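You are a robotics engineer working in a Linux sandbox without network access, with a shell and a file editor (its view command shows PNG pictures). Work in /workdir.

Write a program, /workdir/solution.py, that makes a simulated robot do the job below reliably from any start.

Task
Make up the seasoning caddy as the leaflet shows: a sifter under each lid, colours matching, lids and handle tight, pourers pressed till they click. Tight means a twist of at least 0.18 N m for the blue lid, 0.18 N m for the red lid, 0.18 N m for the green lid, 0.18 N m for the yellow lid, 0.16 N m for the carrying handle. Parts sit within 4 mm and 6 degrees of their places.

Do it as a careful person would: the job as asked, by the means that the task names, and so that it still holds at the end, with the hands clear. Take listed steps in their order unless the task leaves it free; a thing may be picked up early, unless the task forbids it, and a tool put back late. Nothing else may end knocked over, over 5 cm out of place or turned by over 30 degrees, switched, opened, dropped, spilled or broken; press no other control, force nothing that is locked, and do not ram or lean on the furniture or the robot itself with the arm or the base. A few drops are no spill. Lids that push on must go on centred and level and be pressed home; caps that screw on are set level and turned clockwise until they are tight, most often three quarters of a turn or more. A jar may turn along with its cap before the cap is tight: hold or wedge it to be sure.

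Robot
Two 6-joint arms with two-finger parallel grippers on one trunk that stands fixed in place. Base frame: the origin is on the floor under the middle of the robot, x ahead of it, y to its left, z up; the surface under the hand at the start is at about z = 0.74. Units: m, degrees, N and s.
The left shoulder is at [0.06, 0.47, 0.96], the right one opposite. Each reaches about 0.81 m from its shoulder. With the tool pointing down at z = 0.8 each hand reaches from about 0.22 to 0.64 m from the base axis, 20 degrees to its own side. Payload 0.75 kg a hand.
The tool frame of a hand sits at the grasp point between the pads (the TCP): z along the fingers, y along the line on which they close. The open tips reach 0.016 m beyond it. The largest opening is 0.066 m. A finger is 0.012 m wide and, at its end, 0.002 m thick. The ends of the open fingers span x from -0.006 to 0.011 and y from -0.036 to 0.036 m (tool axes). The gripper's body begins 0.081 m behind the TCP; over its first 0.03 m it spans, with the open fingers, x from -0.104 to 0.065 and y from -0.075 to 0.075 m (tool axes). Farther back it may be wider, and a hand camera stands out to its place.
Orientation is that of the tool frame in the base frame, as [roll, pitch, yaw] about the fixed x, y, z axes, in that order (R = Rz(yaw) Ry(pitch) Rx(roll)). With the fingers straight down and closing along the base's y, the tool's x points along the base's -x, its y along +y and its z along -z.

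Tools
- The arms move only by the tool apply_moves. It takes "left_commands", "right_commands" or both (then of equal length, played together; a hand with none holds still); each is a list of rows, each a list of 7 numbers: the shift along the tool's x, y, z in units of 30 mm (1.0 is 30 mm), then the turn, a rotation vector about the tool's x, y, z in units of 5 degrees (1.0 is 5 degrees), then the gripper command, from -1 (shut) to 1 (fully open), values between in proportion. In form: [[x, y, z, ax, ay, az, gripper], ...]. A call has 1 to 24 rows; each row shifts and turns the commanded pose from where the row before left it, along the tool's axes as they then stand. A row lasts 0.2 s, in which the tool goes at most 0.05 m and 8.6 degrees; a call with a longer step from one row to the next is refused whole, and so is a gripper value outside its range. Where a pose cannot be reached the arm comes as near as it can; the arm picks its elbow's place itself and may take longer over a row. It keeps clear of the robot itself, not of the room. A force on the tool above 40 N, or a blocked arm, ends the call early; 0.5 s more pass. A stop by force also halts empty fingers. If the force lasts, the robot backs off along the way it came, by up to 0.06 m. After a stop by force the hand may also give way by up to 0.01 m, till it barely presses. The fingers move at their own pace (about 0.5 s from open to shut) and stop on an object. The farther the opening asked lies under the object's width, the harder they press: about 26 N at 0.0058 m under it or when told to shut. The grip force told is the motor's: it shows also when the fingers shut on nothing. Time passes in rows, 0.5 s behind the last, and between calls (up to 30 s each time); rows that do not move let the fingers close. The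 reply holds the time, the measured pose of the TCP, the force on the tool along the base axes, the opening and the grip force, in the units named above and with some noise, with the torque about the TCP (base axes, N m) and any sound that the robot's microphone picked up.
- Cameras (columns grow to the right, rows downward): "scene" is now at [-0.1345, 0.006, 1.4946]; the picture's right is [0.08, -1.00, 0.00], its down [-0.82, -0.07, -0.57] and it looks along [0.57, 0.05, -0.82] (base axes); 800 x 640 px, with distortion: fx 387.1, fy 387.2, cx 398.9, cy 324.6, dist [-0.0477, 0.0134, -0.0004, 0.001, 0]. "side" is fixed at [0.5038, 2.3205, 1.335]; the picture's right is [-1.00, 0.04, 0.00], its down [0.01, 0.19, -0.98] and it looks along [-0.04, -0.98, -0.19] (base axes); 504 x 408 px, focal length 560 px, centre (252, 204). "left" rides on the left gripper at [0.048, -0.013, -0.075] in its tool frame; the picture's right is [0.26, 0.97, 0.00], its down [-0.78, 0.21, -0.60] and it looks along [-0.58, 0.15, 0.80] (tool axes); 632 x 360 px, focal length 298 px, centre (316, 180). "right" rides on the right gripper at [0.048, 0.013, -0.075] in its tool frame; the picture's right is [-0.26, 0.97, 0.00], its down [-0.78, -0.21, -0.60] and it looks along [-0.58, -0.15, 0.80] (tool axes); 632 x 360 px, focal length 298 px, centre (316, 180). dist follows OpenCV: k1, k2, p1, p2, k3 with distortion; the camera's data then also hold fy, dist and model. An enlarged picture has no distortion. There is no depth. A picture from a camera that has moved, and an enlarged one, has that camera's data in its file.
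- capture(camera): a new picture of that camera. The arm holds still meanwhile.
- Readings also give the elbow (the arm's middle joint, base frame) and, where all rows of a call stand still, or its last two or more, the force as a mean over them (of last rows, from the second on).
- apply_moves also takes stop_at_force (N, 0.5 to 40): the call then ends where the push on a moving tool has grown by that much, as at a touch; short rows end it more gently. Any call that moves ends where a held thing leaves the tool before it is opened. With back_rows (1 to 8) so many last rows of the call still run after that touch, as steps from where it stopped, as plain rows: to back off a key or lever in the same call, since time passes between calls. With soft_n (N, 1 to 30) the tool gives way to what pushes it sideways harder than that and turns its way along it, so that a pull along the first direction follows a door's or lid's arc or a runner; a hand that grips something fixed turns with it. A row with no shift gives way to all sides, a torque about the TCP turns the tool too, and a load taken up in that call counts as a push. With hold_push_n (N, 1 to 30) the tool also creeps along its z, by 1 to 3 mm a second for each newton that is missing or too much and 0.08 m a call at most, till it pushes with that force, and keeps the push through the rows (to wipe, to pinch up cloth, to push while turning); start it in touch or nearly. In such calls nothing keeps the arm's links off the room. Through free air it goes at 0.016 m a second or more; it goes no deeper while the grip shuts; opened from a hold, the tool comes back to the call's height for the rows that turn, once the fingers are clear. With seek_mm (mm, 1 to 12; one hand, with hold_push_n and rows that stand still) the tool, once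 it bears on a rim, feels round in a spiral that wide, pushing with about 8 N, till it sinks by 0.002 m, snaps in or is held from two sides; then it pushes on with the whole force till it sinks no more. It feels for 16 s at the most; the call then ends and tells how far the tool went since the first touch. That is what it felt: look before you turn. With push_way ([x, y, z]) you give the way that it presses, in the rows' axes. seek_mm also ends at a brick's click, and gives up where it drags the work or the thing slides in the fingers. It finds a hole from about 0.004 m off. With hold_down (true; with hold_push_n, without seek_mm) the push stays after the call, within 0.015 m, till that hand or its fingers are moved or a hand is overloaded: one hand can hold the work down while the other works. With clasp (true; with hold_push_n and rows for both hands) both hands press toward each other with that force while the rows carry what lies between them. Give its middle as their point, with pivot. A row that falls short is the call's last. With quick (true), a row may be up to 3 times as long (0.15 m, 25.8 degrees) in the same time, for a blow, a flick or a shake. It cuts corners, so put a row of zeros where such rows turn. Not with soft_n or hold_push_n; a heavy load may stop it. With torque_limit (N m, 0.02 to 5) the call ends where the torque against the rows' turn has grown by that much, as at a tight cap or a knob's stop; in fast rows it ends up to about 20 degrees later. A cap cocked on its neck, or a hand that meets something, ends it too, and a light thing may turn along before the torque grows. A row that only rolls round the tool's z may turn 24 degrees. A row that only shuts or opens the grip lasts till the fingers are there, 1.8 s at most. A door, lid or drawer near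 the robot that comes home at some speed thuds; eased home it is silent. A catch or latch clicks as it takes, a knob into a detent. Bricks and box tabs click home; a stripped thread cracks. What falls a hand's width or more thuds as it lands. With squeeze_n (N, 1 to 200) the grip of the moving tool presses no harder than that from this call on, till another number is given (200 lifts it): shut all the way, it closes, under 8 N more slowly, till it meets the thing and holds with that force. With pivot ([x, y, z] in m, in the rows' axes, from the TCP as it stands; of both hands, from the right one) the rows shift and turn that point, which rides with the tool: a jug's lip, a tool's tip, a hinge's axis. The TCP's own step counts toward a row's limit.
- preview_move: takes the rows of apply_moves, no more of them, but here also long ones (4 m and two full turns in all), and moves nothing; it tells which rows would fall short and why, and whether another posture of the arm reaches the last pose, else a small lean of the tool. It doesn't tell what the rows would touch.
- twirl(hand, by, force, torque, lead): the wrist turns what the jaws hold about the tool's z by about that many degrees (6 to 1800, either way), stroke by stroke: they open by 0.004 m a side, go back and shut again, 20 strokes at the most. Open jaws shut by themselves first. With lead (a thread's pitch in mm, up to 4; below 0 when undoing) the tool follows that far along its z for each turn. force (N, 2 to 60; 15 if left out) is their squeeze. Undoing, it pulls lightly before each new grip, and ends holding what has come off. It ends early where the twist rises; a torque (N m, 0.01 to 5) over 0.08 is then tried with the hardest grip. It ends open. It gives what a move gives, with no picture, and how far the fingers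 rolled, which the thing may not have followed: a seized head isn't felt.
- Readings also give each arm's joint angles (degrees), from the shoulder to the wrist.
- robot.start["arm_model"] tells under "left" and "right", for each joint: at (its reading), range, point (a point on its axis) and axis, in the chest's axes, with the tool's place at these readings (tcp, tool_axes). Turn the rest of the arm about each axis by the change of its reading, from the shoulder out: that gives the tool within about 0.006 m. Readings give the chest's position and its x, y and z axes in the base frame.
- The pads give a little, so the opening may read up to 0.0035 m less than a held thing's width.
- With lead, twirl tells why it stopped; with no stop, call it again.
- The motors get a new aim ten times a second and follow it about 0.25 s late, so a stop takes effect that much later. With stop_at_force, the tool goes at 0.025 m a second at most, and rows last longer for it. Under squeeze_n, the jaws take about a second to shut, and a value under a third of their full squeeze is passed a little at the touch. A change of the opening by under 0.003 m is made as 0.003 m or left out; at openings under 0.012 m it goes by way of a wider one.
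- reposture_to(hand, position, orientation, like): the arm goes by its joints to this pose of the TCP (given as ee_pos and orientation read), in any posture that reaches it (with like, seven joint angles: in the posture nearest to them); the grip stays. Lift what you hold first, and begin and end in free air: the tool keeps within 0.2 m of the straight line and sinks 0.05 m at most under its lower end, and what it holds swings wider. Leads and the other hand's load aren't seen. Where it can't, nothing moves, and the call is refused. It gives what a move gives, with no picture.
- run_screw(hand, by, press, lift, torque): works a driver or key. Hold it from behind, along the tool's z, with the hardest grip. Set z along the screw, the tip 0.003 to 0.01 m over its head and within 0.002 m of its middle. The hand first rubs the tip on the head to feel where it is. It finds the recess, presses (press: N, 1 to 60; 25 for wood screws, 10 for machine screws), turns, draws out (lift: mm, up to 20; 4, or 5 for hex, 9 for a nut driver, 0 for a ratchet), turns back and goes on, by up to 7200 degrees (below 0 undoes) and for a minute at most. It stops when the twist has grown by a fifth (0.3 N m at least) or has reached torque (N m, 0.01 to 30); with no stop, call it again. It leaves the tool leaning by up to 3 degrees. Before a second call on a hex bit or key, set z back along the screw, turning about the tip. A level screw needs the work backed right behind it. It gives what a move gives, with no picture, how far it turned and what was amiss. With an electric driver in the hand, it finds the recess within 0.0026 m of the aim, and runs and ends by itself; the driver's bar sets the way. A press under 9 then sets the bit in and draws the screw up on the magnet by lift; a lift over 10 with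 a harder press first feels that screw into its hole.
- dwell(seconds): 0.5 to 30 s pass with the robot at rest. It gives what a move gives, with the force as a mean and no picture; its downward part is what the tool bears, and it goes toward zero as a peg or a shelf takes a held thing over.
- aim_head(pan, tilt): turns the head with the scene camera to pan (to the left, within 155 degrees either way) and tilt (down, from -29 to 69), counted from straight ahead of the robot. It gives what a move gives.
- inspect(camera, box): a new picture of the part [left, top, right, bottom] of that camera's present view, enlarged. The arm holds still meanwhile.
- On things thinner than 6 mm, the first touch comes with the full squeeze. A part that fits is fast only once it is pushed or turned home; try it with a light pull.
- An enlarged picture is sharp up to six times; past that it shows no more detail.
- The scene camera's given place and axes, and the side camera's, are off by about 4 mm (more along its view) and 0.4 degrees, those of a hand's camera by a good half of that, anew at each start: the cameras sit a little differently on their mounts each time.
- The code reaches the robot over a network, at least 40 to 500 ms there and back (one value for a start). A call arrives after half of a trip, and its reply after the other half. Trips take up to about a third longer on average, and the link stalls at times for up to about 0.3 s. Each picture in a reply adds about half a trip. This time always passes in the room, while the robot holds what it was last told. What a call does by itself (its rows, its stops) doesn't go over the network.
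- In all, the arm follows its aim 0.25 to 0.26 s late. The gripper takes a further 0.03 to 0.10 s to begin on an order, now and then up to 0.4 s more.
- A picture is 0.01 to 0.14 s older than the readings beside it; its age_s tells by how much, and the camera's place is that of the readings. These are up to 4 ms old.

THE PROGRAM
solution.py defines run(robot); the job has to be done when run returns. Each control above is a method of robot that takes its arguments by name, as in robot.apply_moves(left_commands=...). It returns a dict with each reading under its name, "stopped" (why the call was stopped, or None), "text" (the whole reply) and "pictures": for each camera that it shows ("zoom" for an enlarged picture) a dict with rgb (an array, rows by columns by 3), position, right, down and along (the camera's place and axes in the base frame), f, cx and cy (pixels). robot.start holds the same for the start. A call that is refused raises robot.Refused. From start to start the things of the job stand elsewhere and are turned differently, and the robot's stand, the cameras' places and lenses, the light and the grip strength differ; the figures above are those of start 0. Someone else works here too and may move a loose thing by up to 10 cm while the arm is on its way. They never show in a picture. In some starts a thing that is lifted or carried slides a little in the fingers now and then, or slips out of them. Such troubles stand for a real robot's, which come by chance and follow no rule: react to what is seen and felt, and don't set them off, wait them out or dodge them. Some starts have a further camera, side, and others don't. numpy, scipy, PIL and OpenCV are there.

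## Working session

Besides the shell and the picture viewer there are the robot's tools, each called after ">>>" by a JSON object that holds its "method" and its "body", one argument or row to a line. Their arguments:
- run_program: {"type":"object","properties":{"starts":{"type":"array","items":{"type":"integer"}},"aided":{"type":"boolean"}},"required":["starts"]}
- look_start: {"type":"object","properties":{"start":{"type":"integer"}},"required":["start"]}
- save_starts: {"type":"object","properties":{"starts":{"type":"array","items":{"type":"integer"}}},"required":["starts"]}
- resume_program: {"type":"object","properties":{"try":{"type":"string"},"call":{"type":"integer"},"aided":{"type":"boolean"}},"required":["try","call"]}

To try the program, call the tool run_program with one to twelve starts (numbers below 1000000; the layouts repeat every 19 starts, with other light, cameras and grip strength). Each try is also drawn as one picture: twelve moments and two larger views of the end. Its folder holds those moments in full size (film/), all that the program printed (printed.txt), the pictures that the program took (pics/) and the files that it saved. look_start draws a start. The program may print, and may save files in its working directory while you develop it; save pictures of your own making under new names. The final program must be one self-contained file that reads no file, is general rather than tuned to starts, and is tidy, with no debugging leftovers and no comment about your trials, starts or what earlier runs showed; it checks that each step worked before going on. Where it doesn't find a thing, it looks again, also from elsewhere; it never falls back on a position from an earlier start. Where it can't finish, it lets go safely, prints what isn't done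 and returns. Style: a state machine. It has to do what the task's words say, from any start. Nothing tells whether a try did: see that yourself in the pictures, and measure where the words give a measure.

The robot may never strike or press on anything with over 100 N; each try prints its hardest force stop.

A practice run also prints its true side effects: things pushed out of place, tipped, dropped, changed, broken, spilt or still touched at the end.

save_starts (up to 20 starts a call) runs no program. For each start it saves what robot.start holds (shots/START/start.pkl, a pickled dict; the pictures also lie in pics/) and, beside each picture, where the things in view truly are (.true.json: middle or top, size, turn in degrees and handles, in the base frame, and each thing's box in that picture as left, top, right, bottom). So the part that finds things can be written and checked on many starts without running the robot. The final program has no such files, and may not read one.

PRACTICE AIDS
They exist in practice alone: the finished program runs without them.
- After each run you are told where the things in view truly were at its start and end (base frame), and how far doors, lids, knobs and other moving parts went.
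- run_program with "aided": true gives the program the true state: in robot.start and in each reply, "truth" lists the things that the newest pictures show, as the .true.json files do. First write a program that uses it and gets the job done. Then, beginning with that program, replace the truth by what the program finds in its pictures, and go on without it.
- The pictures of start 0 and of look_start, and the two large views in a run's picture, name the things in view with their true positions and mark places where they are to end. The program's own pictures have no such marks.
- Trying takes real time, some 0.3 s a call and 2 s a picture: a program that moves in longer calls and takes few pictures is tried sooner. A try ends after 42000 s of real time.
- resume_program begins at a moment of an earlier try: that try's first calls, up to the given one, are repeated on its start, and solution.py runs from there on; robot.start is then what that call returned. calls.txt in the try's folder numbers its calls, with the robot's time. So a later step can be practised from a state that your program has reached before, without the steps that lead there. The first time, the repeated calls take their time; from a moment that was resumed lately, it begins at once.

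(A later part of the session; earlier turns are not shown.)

```bash
cd /workdir && cat src/50_hand.py src/55_world.py
```

```text
# ---------------------------------------------------------------- hands

def box(xs, ys, zs, step=0.012):
    """Points that fill the faces of a box."""
    axes = [np.linspace(a, b, int(np.ceil((b - a) / step)) + 1) for a, b in (xs, ys, zs)]
    points = np.array(list(itertools.product(*axes)))
    return points[np.any((points == points.min(0)) | (points == points.max(0)), 1)]


TIP = 0.016
FINGER_X = 0.0025
# A finger's sections from its tip up: height over the tip, half its width, and its thickness.
FINGER = np.array([[0.0, 0.0052, 0.002], [0.052, 0.0215, 0.019], [0.063, 0.031, 0.023], [0.095, 0.024, 0.023]])
BODY = np.vstack([box((-0.024, 0.024), (-0.076, 0.076), (-0.104, -0.077)),
                  box((-0.035, 0.03), (-0.032, 0.032), (-0.23, -0.104)),
                  box((-0.037, 0.027), (-0.024, 0.024), (-0.014, 0.014)) @ rot_y(-27 * DEG) + [-0.072, 0, -0.126],
                  box((0.024, 0.066), (-0.026, 0.026), (-0.097, -0.071))])


def finger_points(opening, side):
    """Points on the edges and faces of one finger, in the tool frame."""
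    heights = np.r_[np.arange(0, 0.03, 0.003), np.arange(0.03, FINGER[-1, 0], 0.008)]
    half, thick = (np.interp(heights, FINGER[:, 0], FINGER[:, k]) for k in (1, 2))
    return np.vstack([np.stack([FINGER_X + x * half, side * (opening / 2 + y * thick), TIP - heights], 1)
                      for x in (-1, 0, 1) for y in (0, 1)])


@functools.cache
def fingers(opening):
    return np.vstack([finger_points(opening, 1), finger_points(opening, -1)])


class Hand(Arm):
    """An arm with its camera."""

    def __init__(self, robot, name):
        super().__init__(robot, name)
        self.gain = None
        self.sightings = []
        self.held = self.grasp = None
        self.picture_offset = self.pose_in(robot.start["pictures"][name])[0] - chain(self.q)[0]
        self.rest = self.solve(np.array([0.22, -0.66 * self.side, 1.05]), hand_axes(-50 * DEG * self.side))

    def body(self, q):
        """Points on the gripper's body and under the forearm, at these joint readings."""
        p, R = self.pose(q)
        joints = self.shoulder + chain(q)[2]
        return np.vstack([p + BODY @ R.T, np.linspace(joints[2], p - TOOL * R[:, 2], 20) - 0.05 * UP])

    def points(self, q, opening):
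        """Points on the whole hand and on what it holds."""
        p, R = self.pose(q)
        load = self.held.rings(0.012).reshape(-1, 3) if self.held else np.zeros((0, 3))
        return np.vstack([self.body(q), p + np.vstack([fingers(opening), load]) @ R.T])

    # -- camera

    def pose_in(self, picture):
        """The tool's pose from the shoulder, as the motors told it when the picture was taken."""
        view = View(picture)
        R = view.R @ self.lens_axes.T
        return view.p - R @ self.lens - self.shoulder, R

    def look(self):
        picture = self.robot.capture(camera=self.name)["pictures"][self.name]
        p, R = self.pose_in(picture)
        q = inverse(p - self.picture_offset, R, self.q)
        self.q = self.q if q is None else q
        if self.gain is None:
            self.gain = ROOM_GREY / np.percentile(picture["rgb"].reshape(-1, 3), 60, axis=0)
        view = View(picture, self.camera(), self.gain)
        self.hide_fingers(view)
        return view

    def hide_fingers(self, view):
        p, R = self.pose()
        for side in (1, -1):
            points = finger_points(self.width, side)
            view.hide(p + points[points[:, 2] > -0.03] @ R.T, 4)
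            view.hide(p + points[(points[:, 2] < -0.02) & (points[:, 2] > -0.06)] @ R.T, 4)

    def hide_in(self, view):
        p, R = self.pose()
        self.hide_fingers(view)
        view.hide(p + BODY[BODY[:, 2] > -0.15] @ R.T, 4)

    def sighting_poses(self, caddy, count):
        """Joint readings from which the camera sees the caddy, as unlike one another as can be."""
        random = np.random.default_rng(0)
        corners = caddy.place(np.array([[x, y, 0] for x in (-0.11, 0.11) for y in (-0.05, 0.05)]))
        lens, axes = self.mount()
        body = BODY[::7]
        toward = bearing(caddy.p - self.shoulder)
        options = []
        for _ in range(6000):
            way, tilt, roll = random.uniform([-1.5, -10 * DEG, -1.6], [1.5, 35 * DEG, 1.6])
            R = hand_axes(toward + way, tilt) @ rot_z(roll)
            sight = unit((R @ axes) @ [*random.uniform([-0.35, -0.25], [0.35, 0.1]), 1])
            p = caddy.p - random.uniform(0.24, 0.42) * sight - R @ lens
            points = p + body @ R.T
            if p[2] < 0.92 or p[2] > 1.08 or p[0] < 0.25 or points[:, 0].max() > caddy.p[0] + 0.08:
                continue
            q = self.solve(p, R, margin=8 * DEG)
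            if q is not None and abs(q[3]) < 60 * DEG:
                def rays(c):
                    place, turn = self.camera(q, c)
                    return (unit(corners - place) @ turn).ravel()
                c = self.calibration
                options.append((q, np.stack([rays(c + step) - rays(c) for step in np.diag(CALIBRATION_SPREAD)], 1)))
                if len(options) == 120:
                    break
        info, chosen = 1e-6 * np.eye(len(CALIBRATION_SPREAD)), []
        for _ in range(min(count, len(options))):
            q, J = options.pop(int(np.argmax([np.linalg.slogdet(info + J.T @ J)[1] for _, J in options])))
            info += J.T @ J
            chosen.append(q)
        tour = [self.q]
        while chosen:
            tour.append(chosen.pop(int(np.argmin([np.abs(q - tour[-1]).max() for q in chosen]))))
        return tour[1:]

    def sight(self, caddy):
        """Adds a view of the caddy, whose place is known, to the calibration. False if it is not made out."""
        view = self.look()
        for _ in range(1 if self.sightings else 2):
            seen, _ = search_caddy(view, caddy.p, 0.08, caddy.yaw + np.arange(-12, 13, 2) * DEG)
            if not self.sightings:
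                self.gain = BAMBOO / seen.colour(view)
                view.rgb = view.raw * np.float32(self.gain)
        view = view.moved(np.r_[0, 0, caddy.yaw - seen.yaw, caddy.p - seen.p], seen.p)
        view, edges, share = register(view, caddy)
        if share < 0.6 or len(edges[0]) < 120:
            return False
        self.sightings.append((self.q, view, edges))
        self.refit()
        return True

    def refit(self):
        """Fits the calibration to all sightings. Returns the scatter that is left, in pixels."""
        def residual(c):
            data = []
            for q, view, edges in self.sightings:
                view.p, view.R = self.camera(q, c)
                data.append(misfit(view, *edges))
            return np.concatenate(data), 3 * c / CALIBRATION_SPREAD
        self.calibration = gauss_newton(residual, self.calibration, 3)[0]
        return residual(self.calibration)[0].std()

    # -- moves

    def run(self, qs, **options):
        """Follows these joint readings to their end."""
        if qs is None:
            raise Trouble(f"the {self.name} hand cannot reach")
        stopped = qs and self.follow(qs, **options)
        if stopped:
            raise Trouble(f"the {self.name} hand was stopped: {stopped}")

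    def move(self, p, R=None, step=0.03, **options):
        qs = self.line(p, R, step)
        self.run(qs and [self.sparing_waist(q, self.working_point(q)) for q in qs], **options)

    def working_point(self, q):
        return self.carried(self.pose(q)).p if self.held else self.pose(q)[0]

    def parked(self):
        return np.abs(self.q - self.rest).max() < 5 * DEG

    def rise(self, height):
        """Goes straight up by this height, or as much of it as the arm reaches."""
        for share in (1.0, 0.75, 0.5, 0.25):
            qs = self.line(self.pose()[0] + share * height * UP)
            if qs:
                return self.run(qs)

    def close_on(self, width, **options):
        """Shuts the fingers, and checks that they have met something of this width."""
        self.grip(0.0, **options)
        if not width - 0.0045 < self.width < width + 0.002:
            raise Trouble(f"the {self.name} hand's fingers stopped at {1000 * self.width:.1f} mm, not {1000 * width:.1f}")

    def release(self, opening):
        self.held = None
        self.grip(opening)

    # -- what it holds

    def take(self, part, grasp):
        """Closes the fingers on a part; they draw it to the middle between them."""
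        self.close_on(width_at(part, grasp.height))
        held = part.into(*self.pose())
        self.held = held.posed(held.at(grasp.height) * [1, 0, 1], held.axis * [1, 0, 1], grasp.height)
        self.grasp = grasp

    def carried(self, pose=None):
        """The held part, where it is with the tool at this pose."""
        return self.held.out_of(*(pose or self.pose()))

    def check_load(self):
        if self.width < width_at(self.held, self.grasp.height) - 0.008:
            raise Trouble(f"the {self.held} has left the {self.name} hand")

    def see_load(self, view):
        """Finds out from a view how the held part now lies in the fingers."""
        self.check_load()
        p, R = self.pose()
        shift, lean = R * [0.003, 0.0007, 0.003], R * [1.5 * DEG, 4 * DEG, 1.5 * DEG]
        part = fit_part([view], self.carried(), shift, lean)[0]
        if part.plainness(view) < PLAIN_IN_HAND:
            poses = [self.carried().turned(rot(angle * DEG * R[:, 1]), self.grasp.height) for angle in range(-24, 25, 3)]
            slid = fit_part([view], search(view, poses, 0.018, 0.0015, plane=R[:, [0, 2, 1]])[0], shift, lean)[0]
            evidence = [(match.plainness(view) - 0.25) * match.in_sight(view) for match in (part, slid)]
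            part = slid if evidence[1] > 1.3 * evidence[0] else part
        if part.plainness(view) < PLAIN:
            raise Trouble(f"the {self.held} is not made out in the {self.name} hand")
        self.held = part.into(p, R)

    def placing(self, foot, near, axis=UP):
        """The tool pose nearest to the axes `near` that puts the held part's foot there, along this axis."""
        R = between(near @ self.held.axis, axis) @ near
        return foot - R @ self.held.p, R


# ---------------------------------------------------------------- the table as last seen

SPICES = ("blue", "red", "green", "yellow")
SAUCES = ("black", "orange")
# Each part with its site on the caddy, in the leaflet's order.
ASSEMBLY = ([(Part("jar", c), c) for c in SPICES] + [(Part("sifter", "white"), c) for c in SPICES]
            + [(Part("lid", c), c) for c in SPICES] + [(Part("cruet", c), c) for c in SAUCES]
            + [(Part("pourer", c), c) for c in SAUCES] + [(Part("holder", "steel"), "steel"), (Part("handle", "wood"), "stud")])
# How each kind of part is seated: on which other kind, and the height of its foot over the wells' floors
# where it enters its seat, where it rests in it, and where it is home.
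Seat = namedtuple("Seat", "base entry rest home")
SEATS = {
    "jar": Seat(None, WELL_DEPTH, 0.0, 0.0),
    "cruet": Seat(None, WELL_DEPTH, 0.0, 0.0),
    "holder": Seat(None, WELL_DEPTH, 0.0, 0.0),
    "sifter": Seat("jar", 0.070, 0.064, 0.064),
    "lid": Seat("jar", 0.074, 0.060, 0.0536),
    "pourer": Seat("cruet", 0.104, 0.098, 0.0937),
    "handle": Seat(None, 0.030, 0.021, 0.015),
}
SLEEVE = (0.097, 0.069)


class World:
    """What stands on the table: the boards, the loose parts, and the parts on the caddy."""

    def __init__(self, caddy):
        self.caddy = caddy
        self.leaflet = self.edge = None
        self.trays = {}
        self.loose = []
        self.missing = [part for part, _ in ASSEMBLY]
        self.fitted = {}

    def fit(self, part, site):
        self.fitted[part.kind, site] = part.into(self.caddy.p, self.caddy.R)

    def on_caddy(self, kind, site):
        return self.fitted[kind, site].out_of(self.caddy.p, self.caddy.R)

    def seat(self, part, site, height):
        """A part upright over its seat, with its foot at this height over the wells' floors."""
        point, base = self.caddy.site(site, height), SEATS[part.kind].base
        return part.posed(at_height(self.on_caddy(base, site).p, point[2]) if base else point)

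    def sleeve(self):
        return Part("sleeve", "steel", at_height(self.trays["right"].at(*SLEEVE), TRAY_FLOOR))

    def parts(self):
        return self.loose + [self.on_caddy(*key) for key in self.fitted]

    def before(self, part, eye):
        """The parts beside this one that lie nearer to an eye."""
        return [other for other in self.parts()
                if norm((other.middle - part.middle)[:2]) > 0.015 and norm(other.middle - eye) < norm(part.middle - eye)]

    def floor(self, points):
        """The points of the table or of a tray that lie straight under these."""
        points = np.array(points, float)
        points[..., 2] = np.where(np.any([tray.outside(points) < 0 for tray in self.trays.values()], 0), TRAY_FLOOR, TABLE)
        return points


class Relief:
    """The heights of all that stands on the table, on a grid."""

    CELL, LOW = 0.002, np.array([0.0, -0.9])
    GRID = level_grid(LOW, (1.0, 0.9), TABLE, CELL)

    def __init__(self, world, without=(), caddy=True):
        heights = np.full(self.GRID.shape[:2], TABLE, np.float32)
        for tray in world.trays.values():
            outside = tray.outside(self.GRID)
            heights[outside < 0] = Tray.LEVEL
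            heights[outside < -0.004] = TRAY_FLOOR
        behind, aside = np.moveaxis(world.leaflet.local(self.GRID)[..., :2], -1, 0)
        slope = np.minimum((behind + 0.006) / LEAFLET_SLOPE[0], Leaflet.LENGTH) * LEAFLET_SLOPE[2]
        heights = np.maximum(heights, np.float32(TABLE + slope * (np.abs(aside) < Leaflet.WIDTH / 2 + 0.005)))
        parts = [world.sleeve()] + [part for part in world.loose if part not in without]
        if caddy:
            heights[world.caddy.outside(self.GRID) < 0] = TOP
            parts += [world.on_caddy(*key) for key in world.fitted if key not in without]
            parts.append(Part("stud", "steel", world.caddy.site("stud", WELL_DEPTH)))
        slices = [np.vstack(pair) for part in parts for pair in itertools.pairwise(part.rings(0.006, 24))]
        layer = np.zeros_like(heights)
        for points in sorted(slices, key=lambda points: points[:, 2].max()):
            hull = cv2.convexHull(np.int32(np.rint((points[:, 1::-1] - self.LOW[::-1]) / self.CELL)))
            cv2.fillConvexPoly(layer, hull, points[:, 2].max())
        self.grown = {0: np.maximum(heights, layer)}

    def cells(self, points):
        index = np.rint((points[..., :2] - self.LOW) / self.CELL).astype(int)
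        return tuple(np.clip(index[..., k], 0, self.GRID.shape[k] - 1) for k in (0, 1))

    def under(self, points, margin):
        """The height of the tallest thing within a margin of each point, seen from above."""
        size = round(margin / self.CELL)
        if size not in self.grown:
            y, x = np.ogrid[-size:size + 1, -size:size + 1]
            self.grown[size] = cv2.dilate(self.grown[0], np.uint8(x * x + y * y <= size * size + 1))
        return self.grown[size][self.cells(points)]

    def clears(self, points, margin, above=0.001):
        return bool(np.all(points[..., 2] > self.under(points, margin) + above))

    def bare_room(self, height):
        """For each cell, how far off the nearest thing higher than this is; below zero inside one."""
        bare = np.uint8(self.grown[0] <= height)
        return self.CELL * (cv2.distanceTransform(bare, cv2.DIST_L2, 5) - cv2.distanceTransform(1 - bare, cv2.DIST_L2, 5))
```

```bash
cd /workdir && cat src/60_plan.py
```

```text
# ---------------------------------------------------------------- planning

# How a part is gripped: at which heights along it, how far the fingertips reach past its axis there,
# and at which angles in degrees between the fingers and that axis.
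Grip = namedtuple("Grip", "heights overlap angles")
GRIPS = {
    "jar": Grip((0.043,), 0.008, (0, 10, 20, 30, 40, -20)),
    "cruet": Grip((0.062,), 0.008, (0, 10, 20, 30, 40, -20)),
    "holder": Grip((0.045,), 0.008, (0, 10, 20, 30, 40, -20)),
    "sifter": Grip((0.007,), 0.0035, (0, 10, 20, 30, 40, -20, -35)),
    "lid": Grip((0.014,), 0.008, (0, 10, 20, 30, 40, -20, -35)),
    "pourer": Grip((0.016,), 0.005, (45, 55, 65, 75, 90, -45, -55, -65)),
    "handle": Grip((0.095, 0.108, 0.08, 0.065, 0.05, 0.035), 0.004, (90, 75, 105, 60, 120, -90, -75, -105, -60, -120)),
}
JAR_HOLD = Grip((0.027,), 0.007, (50, 57, 64))
KNOB = Grip((0.136,), 0.008, (0,))
TURNS = {"lid": Grip((0.014,), 0.008, (0, 10, 20, 30)), "handle": Grip((0.136,), 0.008, (0, 10, 20))}
PRESS = Grip((0.022,), 0.0, (0, 10, 20, 30))
TIGHTEN = Grip((0.016,), 0.007, (20, 30, 40))
# Walls beside the caddy's wells that the fingers can pinch: middle, direction and thickness.
Wall = namedtuple("Wall", "x y yaw width")
WALLS = [Wall(x, -0.038, 90 * DEG, 0.0236) for x in (0.0, -0.072, 0.072)] + [Wall(0.05, 0.0656, 0.0, 0.0188)]
# Where both hands reach all of the caddy: near the robot, lengthwise, its jars toward the right hand.
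WORK_POSE, WORK_LEEWAY = np.array([0.38, 0.08, -8 * DEG]), np.array([0.025, 0.025, 6 * DEG])

Grasp = namedtuple("Grasp", "height overlap angle")
Stance = namedtuple("Stance", "cost hand grasp p R q opening")


def grasps(grip):
    return [Grasp(height, grip.overlap, angle * DEG) for height in grip.heights for angle in grip.angles]


def grasp_point(part, grasp, R):
    """Where the TCP lies when the tool, with the axes R, grips the part so."""
    return part.at(grasp.height) - R @ [FINGER_X, 0, TIP - grasp.overlap]


def clearance(part, stance):
    """How far a hand must rise from a stance for its fingertips to be well over the part."""
    top = part.height if part.upright else 2 * part.radius
    return top - (stance.grasp.height if part.upright else part.radius) + 0.026


def grasp_axes(part, grasp, spin):
    frame = np.eye(3) if part.upright else rot_z(bearing(part.axis)) @ rot_y(np.pi / 2)
    return between(frame[:, 2], part.axis) @ frame @ hand_axes(spin, grasp.angle)


def strain(q):
    """What speaks against a posture: an arm near its stretch, and a wrist near its limits."""
    limits = np.r_[q[2] - 45 * DEG, q[4] - 22 * DEG, 112 * DEG - q[4], 70 * DEG - abs(q[3]), 140 * DEG - abs(q[5])]
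    return np.maximum(-limits, 0) @ [0.15, 0.15, 0.1, 0.02, 0.02] / DEG


def crowding(relief, points, margins=(0.012, 0.008, 0.006, 0.004, 0.002), costs=(0, 0.3, 0.8, 2, 6)):
    """What speaks against having these points where they are; infinite if they touch something."""
    return next((cost for margin, cost in zip(margins, costs) if relief.clears(points, margin)), np.inf)


def stance_at(hand, relief, part, grasp, R, rise, near=WRIST_DOWN):
    """The stance in which a hand with the axes R grips a part and can rise straight up; None if it cannot."""
    p = grasp_point(part, grasp, R)
    q = hand.solve(p, R, near, 2 * DEG)
    top = None if q is None else hand.solve(p + rise * UP, R, q, 0.5 * DEG)
    if top is None:
        return None
    cost = strain(q) + crowding(relief, hand.body(q) - 0.005 * UP, (0.024, 0.016, 0.01), (0, 0.5, 2))
    if cost == np.inf:
        return None
    width = width_at(part, grasp.height)
    extra, opening = min((crowding(relief, p + fingers(width + gap) @ R.T + 0.001 * UP) + penalty, width + gap)
                         for gap, penalty in ((0.016, 0), (0.011, 0.6), (0.007, 2)))
    return Stance(cost + extra, hand, grasp, p, R, q, opening) if extra < np.inf else None


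def stances(hand, relief, part, grasp, rise, step=10 * DEG):
    """The stances for a grasp all round a part, best first."""
    found = []
    for spin in np.arange(0, 2 * np.pi, step):
        R = grasp_axes(part, grasp, spin)
        # Fingers that close level, or nearly, keep a lying part from rolling away.
        roll = abs(np.arcsin(R[2, 1]))
        stance = roll < 35 * DEG and (part.upright or R[2, 2] < 0) and stance_at(hand, relief, part, grasp, R, rise)
        if stance:
            found.append(stance._replace(cost=stance.cost + 4 * roll + 0.2 * abs(stance.q[5])))
    return sorted(found, key=lambda stance: stance.cost)


def awkwardness(grip, grasp):
    """What speaks against a grasp wherever it is made: a lean of the hand, and a hold far from the first choice."""
    angle = abs(grasp.angle) / DEG
    return abs(angle - grip.angles[0]) / 25 + (grasp.angle < 0) + 40 * abs(grasp.height - grip.heights[0])


def plan_pick(hands, relief, part, grip=None):
    """Stances in which to take hold of a part, best first."""
    grip = grip or GRIPS[part.kind]
    found = [stance._replace(cost=stance.cost + awkwardness(grip, grasp))
             for hand in hands for grasp in grasps(grip) for stance in stances(hand, relief, part, grasp, 0.04)[:2]]
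    return sorted(found, key=lambda stance: stance.cost)


def plan_transfer(hands, relief, part, target):
    """The best pair of stances that picks a part up and sets it down as target, and its cost; or None."""
    best = (np.inf, None, None)
    places = {}
    for pick in plan_pick(hands, relief, part):
        key = (pick.hand, pick.grasp)
        if pick.cost < best[0] and key not in places:
            places[key] = stances(pick.hand, relief, target, pick.grasp, 0.035)[:4]
        for place in places.get(key, []):
            cost = pick.cost + place.cost + 0.2 * norm(place.q - pick.q)
            if cost < best[0]:
                best = (cost, pick, place)
    return best if best[1] else None


def free_spots(world, relief, part, toward):
    """The part set down on bare, flat places, those nearest to a point first."""
    grid = level_grid((world.edge.p[0] + 0.05, -0.5), (0.6, 0.7), TABLE, 0.02).reshape(-1, 3)
    floor = world.floor(grid)
    room = np.where(floor[:, 2] > TABLE, *(relief.bare_room(z + 0.001)[relief.cells(grid)] for z in (TRAY_FLOOR, TABLE)))
    floor = floor[room > part.radius + 0.018]
    return [part.posed(point) for point in floor[np.argsort(norm(floor - at_height(toward, TABLE)))]]


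def plan_relay(world, hands, relief, part, target):
    """A transfer to a free spot from which a hand can bring the part to its target, and its cost; or None."""
    best = None
    for giver, taker in itertools.permutations(hands):
        middle = (0.45 * giver.shoulder + 0.55 * taker.shoulder) * [0, 1, 1] + [0.3, 0, 0]
        for spot in free_spots(world, relief, part, middle)[:24:4] if plan_pick([giver], relief, part) else []:
            second = plan_transfer([taker], relief, spot, target)
            first = second and plan_transfer([giver], relief, part, spot)
            if first and (best is None or first[0] + second[0] < best[0]):
                best = (first[0] + second[0], *first[1:], spot)
    return best


def sweeps(hand, relief, part, grasp, step):
    """Runs of stances in which a hand turns an upright part clockwise, by a step from each to the next."""
    runs = []
    for spin in np.arange(0, -4 * np.pi, -step):
        last = runs[-1][-1].q if runs and runs[-1] else WRIST_DOWN
        stance = stance_at(hand, relief, part, grasp, grasp_axes(part, grasp, spin), 0.025, last)
        if stance and runs and (not runs[-1] or np.abs(stance.q - last).max() < 3 * step):
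            runs[-1].append(stance)
        else:
            runs.append([])
    return [run for run in runs if len(run) > 1]


def plan_stroke(hands, relief, part):
    """The longest easy run of stances that turns a part clockwise; or None."""
    best = (0.0, None)
    for hand, grasp in itertools.product(hands, grasps(TURNS[part.kind])):
        for run in sweeps(hand, relief, part, grasp, 7.5 * DEG):
            worth = (len(run) - 1) / (4 + np.mean([stance.cost for stance in run]))
            best = max(best, (worth, run), key=lambda option: option[0])
    return best[1]


def gap_between(a, b, opening_a, opening_b):
    """The least distance between two hands in these stances."""
    first, second = (s.hand.points(s.q, opening) for s, opening in ((a, opening_a), (b, opening_b)))
    return cKDTree(first).query(second, distance_upper_bound=0.05)[0].min()


def plan_tightening(hands, relief, jar, lid):
    """A stance that holds a jar, a short run of stances in which the other hand turns its lid, and the cost."""
    best = (np.inf, None, None)
    width = 2 * jar.radius
    for holder, turner in itertools.permutations(hands):
        holds = [stance for grasp in grasps(JAR_HOLD) for stance in stances(holder, relief, jar, grasp, 0.055, 4 * DEG)[:8]]
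        runs = [run[k:k + 5] for grasp in grasps(TIGHTEN) if holds
                for run in sweeps(turner, relief, lid, grasp, 5 * DEG) for k in range(len(run) - 4)]
        runs = {(run[0].grasp, round(run[0].q[5], 3)): run for run in runs}.values()
        pairs = [(hold.cost + np.mean([stance.cost for stance in run]), hold, run) for hold in holds for run in runs]
        for cost, hold, run in sorted(pairs, key=lambda pair: pair[0]):
            if cost >= best[0]:
                break
            if unit(hold.R[:2, 2]) @ unit(run[2].R[:2, 2]) < -0.7:
                gap = min(gap_between(hold, stance, width, stance.opening) for stance in (run[0], run[-1]))
                cost += 400 * max(0.02 - gap, 0) if gap > 0.008 else np.inf
                best = min(best, (cost, hold, run), key=lambda option: option[0])
    return best if best[1] else None


def plan_handover(giver, taker, relief, handle, grasp, stud):
    """Stances in which one hand holds the handle upright in the air and the other takes its knob; or None."""
    best = (np.inf, None, None)
    knob = grasps(KNOB)[0]
    for x, y, z in itertools.product((0.3, 0.38), stud[1] + np.array([-0.08, 0, 0.08, 0.16]), (0.82, 0.87, 0.92)):
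        held = handle.posed(np.array([x, y, z]))
        if not relief.clears(held.rings()[0], 0.03, 0.03):
            continue
        gives = stances(giver, relief, held, grasp, 0.0)[:4]
        takes = stances(taker, relief, held, knob, 0.04)[:12:2] if gives else []
        for give, take in itertools.product(gives, takes):
            if give.cost + take.cost < best[0]:
                gap = gap_between(give, take, give.opening, take.opening)
                cost = give.cost + take.cost + (200 * max(0.025 - gap, 0) if gap > 0.01 else np.inf)
                best = min(best, (cost, give, take), key=lambda option: option[0])
    return best if best[1] else None


def raised(hand, q, z):
    """Joint readings with the TCP lifted to this height, drawn toward the shoulder as far as that needs."""
    p, R = hand.pose(q)
    outward = heading(q[0])
    options = (hand.solve(at_height(p, z) - back * outward, R, q) for back in np.arange(0, 0.2, 0.005))
    return q if z <= p[2] else next((found for found in options if found is not None), None)


def viewpoint(relief, stance, point, height):
    """Joint readings at least this high over a stance from which the camera sees a point well; or None."""
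    hand, x = stance.hand, stance.R[:, 0]
    for z in height + np.arange(0, 0.12, 0.012):
        p = stance.p + z * UP
        aside = np.clip(((point - p) @ x + 0.008) / (x[:2] @ x[:2]), 0, 0.2)
        for share in (1.0, 0.6, 0.0):
            q = hand.solve(p + share * aside * x * [1, 1, 0], stance.R, stance.q)
            if q is not None and relief.clears(hand.points(q, stance.opening), 0.008, 0.008):
                return q
    return None


def plan_route(hand, relief, start, end, opening, others=None):
    """Joint readings to pass, up, across and down, that keep a hand and its load clear of things; or None."""
    tree = None if others is None else cKDTree(others)

    def gap(points):
        return np.inf if tree is None else tree.query(points, distance_upper_bound=0.05)[0].min()

    def passable(a, b, margin, above):
        count = int(max(norm(hand.pose(a)[0] - hand.pose(b)[0]) / 0.012, np.abs(a - b).max() / (5 * DEG))) + 2
        for q in np.linspace(a, b, count)[1:-1]:
            points = hand.points(q, opening)
            if not relief.clears(points, margin, above) or gap(points) < least_gap:
                return False
            if hand.held and hand.held.kind in ("jar", "cruet", "holder"):
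                if hand.carried(hand.pose(q)).axis[2] < np.cos(14 * DEG):
                    return False
        return True

    least_gap = min(0.03, *(0.8 * gap(hand.points(q, opening)) for q in (start, end)))
    low, high = sorted(hand.pose(q)[0][2] for q in (start, end))
    for z in np.arange(low, max(high, 1.1), 0.025):
        a, b = raised(hand, start, z), raised(hand, end, z)
        if a is not None and b is not None and passable(a, b, 0.016, 0.015):
            if passable(start, a, 0.002, 0.0) and passable(b, end, 0.002, 0.0):
                return [start, a, b, end]
    return None


def work_cost(world, x, y, yaw):
    """What speaks against working on the caddy at these poses: distance from WORK_POSE, and overhang."""
    off = np.stack([x - WORK_POSE[0], y - WORK_POSE[1], wrap(yaw - WORK_POSE[2])], -1) / WORK_LEEWAY
    front = x - np.abs(np.cos(yaw)) * Caddy.HALF[0] - np.abs(np.sin(yaw)) * Caddy.HALF[1]
    return np.sum(off * off, -1) + (np.maximum(world.edge.p[0] - front, 0) / 0.025) ** 4


def plan_slide(world):
    """Poses through which the caddy slides to where it is best worked on; None if it stands well enough."""
    here = world.caddy.state
    if work_cost(world, *here) < 1.5:
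        return None
    steps = np.array([0.01, 0.01, 5 * DEG])
    counts = np.array([41, 41, 72])
    index = np.indices(counts).reshape(3, -1).T
    poses = here + (index - counts // 2) * steps
    rim = np.array([row[0] for row in rectangle_edges(Caddy.HALF, 0.015)] + list(box(*zip(-Caddy.HALF, Caddy.HALF), (0, 0), 1)))
    relief = Relief(world, caddy=False)
    bare = relief.bare_room(TABLE + 0.002)
    room = np.empty(len(poses))
    for k, yaw in enumerate(poses[:counts[2], 2]):
        room[k::counts[2]] = bare[relief.cells(poses[k::counts[2], None] + rim @ rot_z(yaw).T)].min(1)
    room = np.minimum(room, poses[:, 0] - world.edge.p[0] - 0.06)
    toll = 1 + 8 * np.exp(-np.maximum(room, -0.01) / 0.005)
    start = np.ravel_multi_index(counts // 2, counts)
    usable = room >= min(0.003, room[start] - 0.002)
    links = []
    for move in itertools.product((-1, 0, 1), repeat=3):
        a = np.nonzero(usable)[0]
        to = index[a] + move
        b = np.ravel_multi_index(to.T, counts, mode=("clip", "clip", "wrap"))
        keep = usable[b] & (a != b)
        links.append(((toll[a] + toll[b])[keep] * norm(move * steps * [1, 1, 0.13]), a[keep], b[keep]))
    length, a, b = (np.concatenate(column) for column in zip(*links))
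    way, before = csgraph.dijkstra(csr_matrix((length, (a, b)), (len(poses),) * 2), indices=start, return_predecessors=True)
    cost = work_cost(world, *poses.T) + 200 * np.maximum(0.02 - room, 0)
    goal = np.argmin(cost + 3 * way)
    if cost[start] < cost[goal] + 1.5:
        return None
    path = [goal]
    while path[-1] != start:
        path.append(before[path[-1]])
    path = poses[path[::-1]]
    path[:, 2] = np.unwrap(path[:, 2])
    path[1:-1] = (path[:-2] + path[1:-1] + path[2:]) / 3
    return [Caddy(*pose) for pose in path]


def pinch_pose(caddy, wall, flip, angle):
    R = hand_axes(caddy.yaw + wall.yaw + flip, angle)
    return caddy.at(wall.x, wall.y, -0.003) - R @ [FINGER_X, 0, TIP - 0.0055], R


def plan_pinch(world, hands, path):
    """The hand and the pinch that take the caddy farthest along a path, and how many of its poses that is."""
    around, loaded = Relief(world, caddy=False), Relief(world)
    best = (0.0, None, None, 0)
    for hand, wall, flip, angle in itertools.product(hands, WALLS, (0, np.pi), np.array([0, 12, 24, 36]) * DEG):
        qs = []
        for caddy in path:
            p, R = pinch_pose(caddy, wall, flip, angle)
            q = hand.solve(p, R, qs[-1] if qs else WRIST_DOWN, 2 * DEG)
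            if q is None or hand.solve(p + 0.04 * UP, R, q) is None or not around.clears(hand.body(q), 0.016, 0.008):
                break
            qs.append(q)
        if len(qs) > min(3, len(path) - 1) and loaded.clears(hand.points(qs[0], wall.width + 0.016) + 0.012 * UP, 0.004):
            worth = len(qs) / (4 + 50 * np.hypot(wall.x, wall.y) + 3 * angle + np.mean([strain(q) for q in qs]))
            best = max(best, (worth, hand, (wall, flip, angle), len(qs)), key=lambda option: option[0])
    return best[1:]
```

```bash
cd /workdir && cat src/70_eye.py src/80_job.py
```

```text
# ---------------------------------------------------------------- the scene camera

WORK_AREA = np.array([0.47, 0.07])
SIDES = {"left": 1, "right": -1}
USUAL_SIDE = {"jar": "left", "cruet": "left", "pourer": "left", "holder": "left",
              "sifter": "right", "lid": "right", "handle": "right"}


def turned(kind, x, y, degrees):
    return [kind(x, y, angle * DEG) for angle in degrees]


def fit_caddy(world, view, covering=(), reaches=(0.004, 0.002, 0.001)):
    """The caddy fitted to a view, starting from where it was; None if it is not there."""
    caddy, share = fit_board(view.without([*world.parts(), *covering]), world.caddy, reaches)
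    return caddy if share > 0.65 else None


def follow_caddy(world, view, covering=()):
    """Brings the caddy's pose up to date from a view, if that shows enough of it. False if it is not made out."""
    last = world.caddy
    if last.in_sight(view.without([*world.parts(), *covering])) < 50:
        return True
    found = fit_caddy(world, view, covering)
    if found is None:
        world.caddy = search_caddy(view.without(covering), last.p, 0.13, last.yaw + np.arange(-60, 61, 2) * DEG)[0]
        found = fit_caddy(world, view, covering, (0.008, 0.006, 0.004, 0.002, 0.001))
    world.caddy = found or last
    return found is not None


def refind(world, view, part, reach):
    """A resting part as a view shows it, within reach of where it was; None if it is not there."""
    view = view.without(world.before(part, view.p))
    turns = [0] if part.upright else range(-8, 9, 4) if part.kind == "handle" else range(-30, 31, 10)
    near = search(view, [part.turned(rot_z(turn * DEG), part.height / 2) for turn in turns], reach, 0.0015)[0]
    found = fit_resting([view], near)[0]
    return found if found.plainness(view) > PLAIN else None


def find_missing(world, view, parts, around, reach):
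    """Looks for these missing parts on the floor round a point, and notes those that the view shows."""
    view = view.without(world.parts())
    view.hide(world.caddy.place(box(*zip(-Caddy.HALF, Caddy.HALF), (TABLE - TOP, 0), 1)), 2)
    view.hide(world.leaflet.edges(view.p)[0][0], 3)
    floor = world.floor(level_grid(around[:2] - reach, around[:2] + reach, TABLE, 0.003).reshape(-1, 3))
    floor = floor[world.caddy.outside(floor) > 0.005]
    for part in parts:
        for other in world.loose:
            floor = floor[~other.holds(floor + 0.008 * UP, BULK[other.kind], 0.008)]
        matches = [find_resting(view, part, floor)]
        if part.kind == "handle":
            standing = fit_part([view], part.posed(world.sleeve().p), 0.003 * np.eye(3), np.diag([2, 2, 0]) * DEG,
                                (0.005, 0.003, 0.002, 0.001))[0]
            matches.append((standing, standing.plainness(view)))
        found, plainness = max(matches, key=lambda match: match[1])
        if plainness > PLAIN:
            found.hide_in(view)
            world.missing.remove(part)
            world.loose.append(found)


class Eye:
    """The scene camera, set right by its first view of the caddy."""

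    def __init__(self, robot):
        self.robot = robot
        self.wide = self.pose = self.gain = None

    def tile(self, xs, ys, zs=(TABLE, TABLE)):
        """An enlarged view of a box."""
        pixels = self.wide.project(box(xs, ys, zs, 1))
        frame = [*np.maximum(pixels.min(0), 0), *np.minimum(pixels.max(0), self.wide.size)]
        picture = self.robot.inspect(camera="scene", box=[float(v) for v in frame])["pictures"]["zoom"]
        return View(picture, self.pose, self.gain)

    def middle(self, y):
        return self.tile((0.2, 0.76), (y - 0.22, y + 0.22))

    def beside(self, y):
        return self.tile((0.25, 0.7), (y - 0.21, y + 0.21), (TABLE, TABLE + 0.06))

    def find_caddy(self):
        for pan in (8, -10, 26):
            self.robot.aim_head(pan=pan, tilt=50)
            picture = self.robot.capture(camera="scene")["pictures"]["scene"]
            self.pose, self.wide = None, View(picture, gain=ROOM_GREY / np.median(picture["rgb"].reshape(-1, 3), 0))
            caddy = search_caddy(self.wide, WORK_AREA, 0.25, np.arange(0, 360, 3) * DEG)[0]
            self.gain = BAMBOO / caddy.colour(self.wide)
            view = self.middle(caddy.p[1])
            caddy = fit_board(view, caddy, (0.008, 0.006, 0.004, 0.002))[0]
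            view, _, share = register(view, caddy)
            if share > 0.7:
                self.pose = view.p, view.R
                self.wide = View(picture, self.pose, self.gain)
                return caddy
        raise Trouble("the caddy is nowhere to be seen")

    def first_survey(self):
        """Finds the caddy, the trays, the leaflet and the table's edge."""
        world = World(self.find_caddy())
        for side, sign in SIDES.items():
            y = world.caddy.p[1] + 0.31 * sign
            view = self.beside(y)
            world.trays[side] = fit_board(view, search(view, turned(Tray, 0.48, y, range(-8, 9, 2)), 0.09, 0.005, 2)[0])[0]
        x, y = np.mean([tray.p[:2] for tray in world.trays.values()], 0)
        leaflet = search(self.wide, turned(Leaflet, x + 0.2, y, range(-12, 13, 2)), (0.12, 0.15), 0.007)[0]
        world.leaflet = fit_board(self.wide, leaflet, (0.008, 0.005))[0]
        world.edge = search(self.wide, turned(TableEdge, x - 0.22, y, np.arange(-3, 3.1, 0.5)), (0.06, 0), 0.003)[0]
        return world

    def survey(self, world, sides):
        """Brings the caddy and the loose parts on these sides of it up to date."""
        y = np.mean([tray.p[1] for tray in world.trays.values()])
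        areas = {side: (self.beside(world.trays[side].p[1]), world.trays[side].p) for side in sides}
        areas["middle"] = self.middle(y), np.array([WORK_AREA[0], y])
        if not follow_caddy(world, areas["middle"][0]):
            raise Trouble("the caddy is not made out")
        for part in sorted(world.loose, key=lambda part: part.p[0]):
            view, centre = min(areas.values(), key=lambda area: abs(area[1][1] - part.p[1]))
            if abs(centre[1] - part.p[1]) < 0.21:
                world.loose.remove(part)
                found = refind(world, view, part, 0.006)
                (world.loose if found else world.missing).append(found or part)
        for usual in (True, False):
            for side, (view, centre) in areas.items():
                parts = [part for part in world.missing if (USUAL_SIDE[part.kind] == side) == usual]
                find_missing(world, view, sorted(parts, key=lambda part: list(USUAL_SIDE).index(part.kind)), centre, 0.25)


# ---------------------------------------------------------------- the job

PITCH = 0.003
SCREW_PUSH = 9.0
# The twist that ends the tightening, with a reserve over the 0.18 N m that are asked.
TIGHT = 0.25
# Where a part is tried again when it has met the rim of its seat.
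RETRY_OFFSETS = [np.zeros(3), np.zeros(3), *(0.0013 * heading(np.array([0, 180, 90, 270]) * DEG))]
ATTEMPTS = 6


class Job:
    """The state machine. Each state is a method that does its work and returns the next state."""

    def __init__(self, robot):
        self.robot = robot
        self.hands = [Hand(robot, side) for side in SIDES]
        self.eye = Eye(robot)
        self.world = None
        self.steps = list(ASSEMBLY)
        self.hand = self.source = None
        self.slides = 0
        self.failures = Counter()

    def run(self, state):
        while state:
            try:
                state = state()
            except (Trouble, self.robot.Refused) as trouble:
                print(f"{self.doing()}: {trouble}")
                self.failures[len(self.steps)] += 1
                state = self.recover

    def doing(self):
        if not self.steps:
            return "last check"
        part, site = self.steps[0]
        return f"sifter on the {site} jar" if part.kind == "sifter" else str(part)

    # -- moves that mind the room

    def other(self, hand):
        return self.hands[hand is self.hands[0]]

    def travel(self, hand, q, opening=None):
        """Takes a hand over everything to these joint readings."""
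        hand.opening = opening or hand.opening
        other = self.other(hand)
        route = None if q is None else plan_route(hand, Relief(self.world), hand.q, q, max(hand.opening, hand.width),
                                                  other.points(other.q, other.width))
        if route is None:
            raise Trouble(f"no free way for the {hand.name} hand")
        hand.run([q for a, b in itertools.pairwise(route) for q in joint_steps(a, b)])

    def hover(self, stance, point, height):
        """Takes the open hand at least this high over a stance, and returns its view of a point there."""
        self.travel(stance.hand, viewpoint(Relief(self.world), stance, point, height), stance.opening)
        return self.look(stance.hand)

    def descend(self, stance, p, R, height):
        """Takes the open hand to this height over a pose near a stance, and straight down to that pose."""
        hand = stance.hand
        q = hand.solve(p, R, stance.q)
        self.travel(hand, q if q is None else raised(hand, q, p[2] + height))
        hand.move(p + 0.02 * UP, R)
        hand.move(p, R, step=0.012)

    def look(self, hand):
        view, other = hand.look(), self.other(hand)
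        if not other.parked():
            other.hide_in(view)
        return view

    def park(self):
        for hand in sorted(self.hands, key=lambda hand: -hand.pose()[0][2]):
            if not hand.parked():
                self.travel(hand, hand.rest)
            if not hand.aim_known:
                hand.restart(hand.rest)

    def stack(self, site):
        """The keys of the parts that are fitted at a site."""
        return [key for key in self.world.fitted if key[1] == site]

    def see_caddy(self, hand, view):
        """Brings the caddy's pose up to date from a hand's view. Returns how far its corners have moved."""
        last = self.world.caddy
        if not follow_caddy(self.world, view, [hand.carried()] if hand.held else []):
            raise Trouble(f"the {hand.name} camera does not make out the caddy")
        return norm(self.world.caddy.p - last.p) + 0.15 * abs(wrap(self.world.caddy.yaw - last.yaw))

    def see_seated(self, view, part, site):
        """The part as a view shows it near the pose given, and how far it is off that pose, sideways and up."""
        view = view.without(self.world.before(part, view.p))
        found = fit_part([view], part, np.diag([0.0015, 0.0015, 0.003]), np.diag([1, 1, 0]) * DEG,
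                         (0.005, 0.003, 0.002, 0.001, 0.001))[0]
        if found.plainness(view) < PLAIN:
            raise Trouble(f"the {part} is not seen on its seat")
        return found

    # -- states

    def set_up(self):
        for hand in self.hands:
            hand.restart(hand.rest)
        self.world = self.eye.first_survey()
        self.eye.survey(self.world, SIDES)
        for hand in self.hands:
            for q in hand.sighting_poses(self.world.caddy, 8):
                hand.swing(q)
                hand.sight(self.world.caddy)
            hand.swing(hand.rest)
            if len(hand.sightings) < 6 or hand.refit() > 0.6:
                raise Trouble(f"the {hand.name} hand's views of the caddy do not agree")
        return self.survey

    def survey(self):
        self.park()
        if not self.steps:
            return self.finish
        part, site = self.steps[0]
        self.eye.survey(self.world, SIDES if self.world.missing else [USUAL_SIDE[part.kind]])
        if (part.kind, site) in self.world.fitted:
            return self.fasten
        return self.slide

    def slide(self):
        """Draws the caddy to where both hands can work on it."""
        path = plan_slide(self.world) if self.slides < 8 else None
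        hand, pinch, count = plan_pinch(self.world, self.hands, path) if path else (None, None, 0)
        if hand is None:
            return self.fetch
        self.slides += 1
        self.hand, wall = hand, pinch[0]
        p, R = pinch_pose(path[0], *pinch)
        stance = Stance(0, hand, None, p, R, hand.solve(p, R), wall.width + 0.016)
        if self.see_caddy(hand, self.hover(stance, p, 0.04)) > 0.008:
            raise Trouble("the caddy has moved")
        self.descend(stance, *pinch_pose(self.world.caddy, *pinch), 0.04)
        hand.close_on(wall.width)
        poses = [pinch_pose(caddy, *pinch) for caddy in path[1:count]]
        hand.run(hand.path(poses), free=False)
        hand.release(wall.width + 0.016)
        self.world.caddy = path[count - 1]
        hand.rise(0.04)
        return self.survey

    def candidates(self):
        """The loose parts that would do for the present step."""
        wanted = self.steps[0][0]
        return [part for part in self.world.loose if (part.kind, part.colour) == (wanted.kind, wanted.colour)]

    def fetch(self):
        wanted, site = self.steps[0]
        parts = self.candidates()
        if not parts:
            raise Trouble("it is nowhere to be seen")
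        target = self.world.seat(wanted, site, SEATS[wanted.kind].rest)
        plans = [(plan_transfer(self.hands, Relief(self.world, [part]), part, target), part) for part in parts]
        plans = [(*plan, part) for plan, part in plans if plan]
        if not plans:
            raise Trouble("no hand can bring it")
        _, pick, _, part = min(plans, key=lambda plan: plan[0])
        self.pick(part, pick)
        return self.place

    def pick(self, part, stance):
        self.hand = hand = stance.hand
        found = refind(self.world, self.hover(stance, part.mark, clearance(part, stance)), part, 0.009)
        if found is None:
            raise Trouble(f"the {hand.name} camera does not see it where it was")
        R = between(part.axis, found.axis) @ stance.R
        self.descend(stance, grasp_point(found, stance.grasp, R), R, clearance(part, stance))
        hand.take(found, stance.grasp)
        self.world.loose.remove(part)
        self.source = stance, found
        hand.rise(0.04)
        hand.check_load()

    def place(self):
        hand, (part, site) = self.hand, self.steps[0]
        seat = SEATS[part.kind]
        for _ in range(3):
            options = stances(hand, Relief(self.world), self.world.seat(part, site, seat.rest), hand.grasp, 0.035)
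            if not options:
                raise Trouble(f"the {hand.name} hand cannot reach its seat")
            stance = min(options, key=lambda stance: stance.cost + 0.2 * norm(stance.q - hand.q))
            p, R = hand.placing(self.world.seat(part, site, seat.entry + 0.016).p, stance.R)
            self.travel(hand, hand.solve(p, R, stance.q))
            view = self.look(hand)
            hand.see_load(view)
            if self.see_caddy(hand, view) < 0.008:
                break
        else:
            raise Trouble("the caddy keeps moving")
        self.insert(hand, stance.R)
        seated = hand.carried()
        hand.release(stance.opening)
        self.world.missing.append(part)
        hand.rise(clearance(seated, stance))
        view = self.hover(stance, seated.mark, clearance(seated, stance))
        self.see_caddy(hand, view)
        place = self.world.seat(part, site, seat.rest)
        found = self.see_seated(view, place, site)
        self.world.missing.remove(part)
        if norm((found.p - place.p)[:2]) > 0.003 or found.p[2] > place.p[2] + 0.003 or found.axis[2] < np.cos(5 * DEG):
            self.world.loose.append(found)
            raise Trouble("it does not sit in its seat")
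        self.world.fit(part.posed(at_height((found.middle + seated.middle) / 2, place.p[2])), site)
        return self.fasten

    def insert(self, hand, near):
        """Lowers the held part into its seat, trying again where it meets the rim."""
        part, site = self.steps[0]
        seat = SEATS[part.kind]

        def lower(height, offset, **options):
            hand.move(*hand.placing(self.world.seat(part, site, height).p + offset, near), **options)
            return hand.carried().p[2] - self.world.caddy.site(site)[2]

        for offset in RETRY_OFFSETS:
            lower(seat.entry + 0.007, offset)
            view = self.look(hand)
            hand.see_load(view)
            self.see_caddy(hand, view)
            lower(seat.entry + 0.003, offset)
            if lower(seat.rest - 0.003, offset, step=0.005, free=False) < (seat.entry + seat.rest) / 2:
                return
            lower(seat.entry + 0.014, offset, free=False)
        raise Trouble("it does not go into its seat")

    def fasten(self):
        kind = self.steps[0][0].kind
        return {"lid": self.screw, "handle": self.screw, "pourer": self.press}.get(kind, self.step_done)

    def step_done(self):
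        print(f"{self.doing()}: done")
        self.steps.pop(0)
        return self.survey

    def screw(self):
        raise Trouble("todo")

    def press(self):
        raise Trouble("todo")

    def recover(self):
        return None

    def finish(self):
        return None
```

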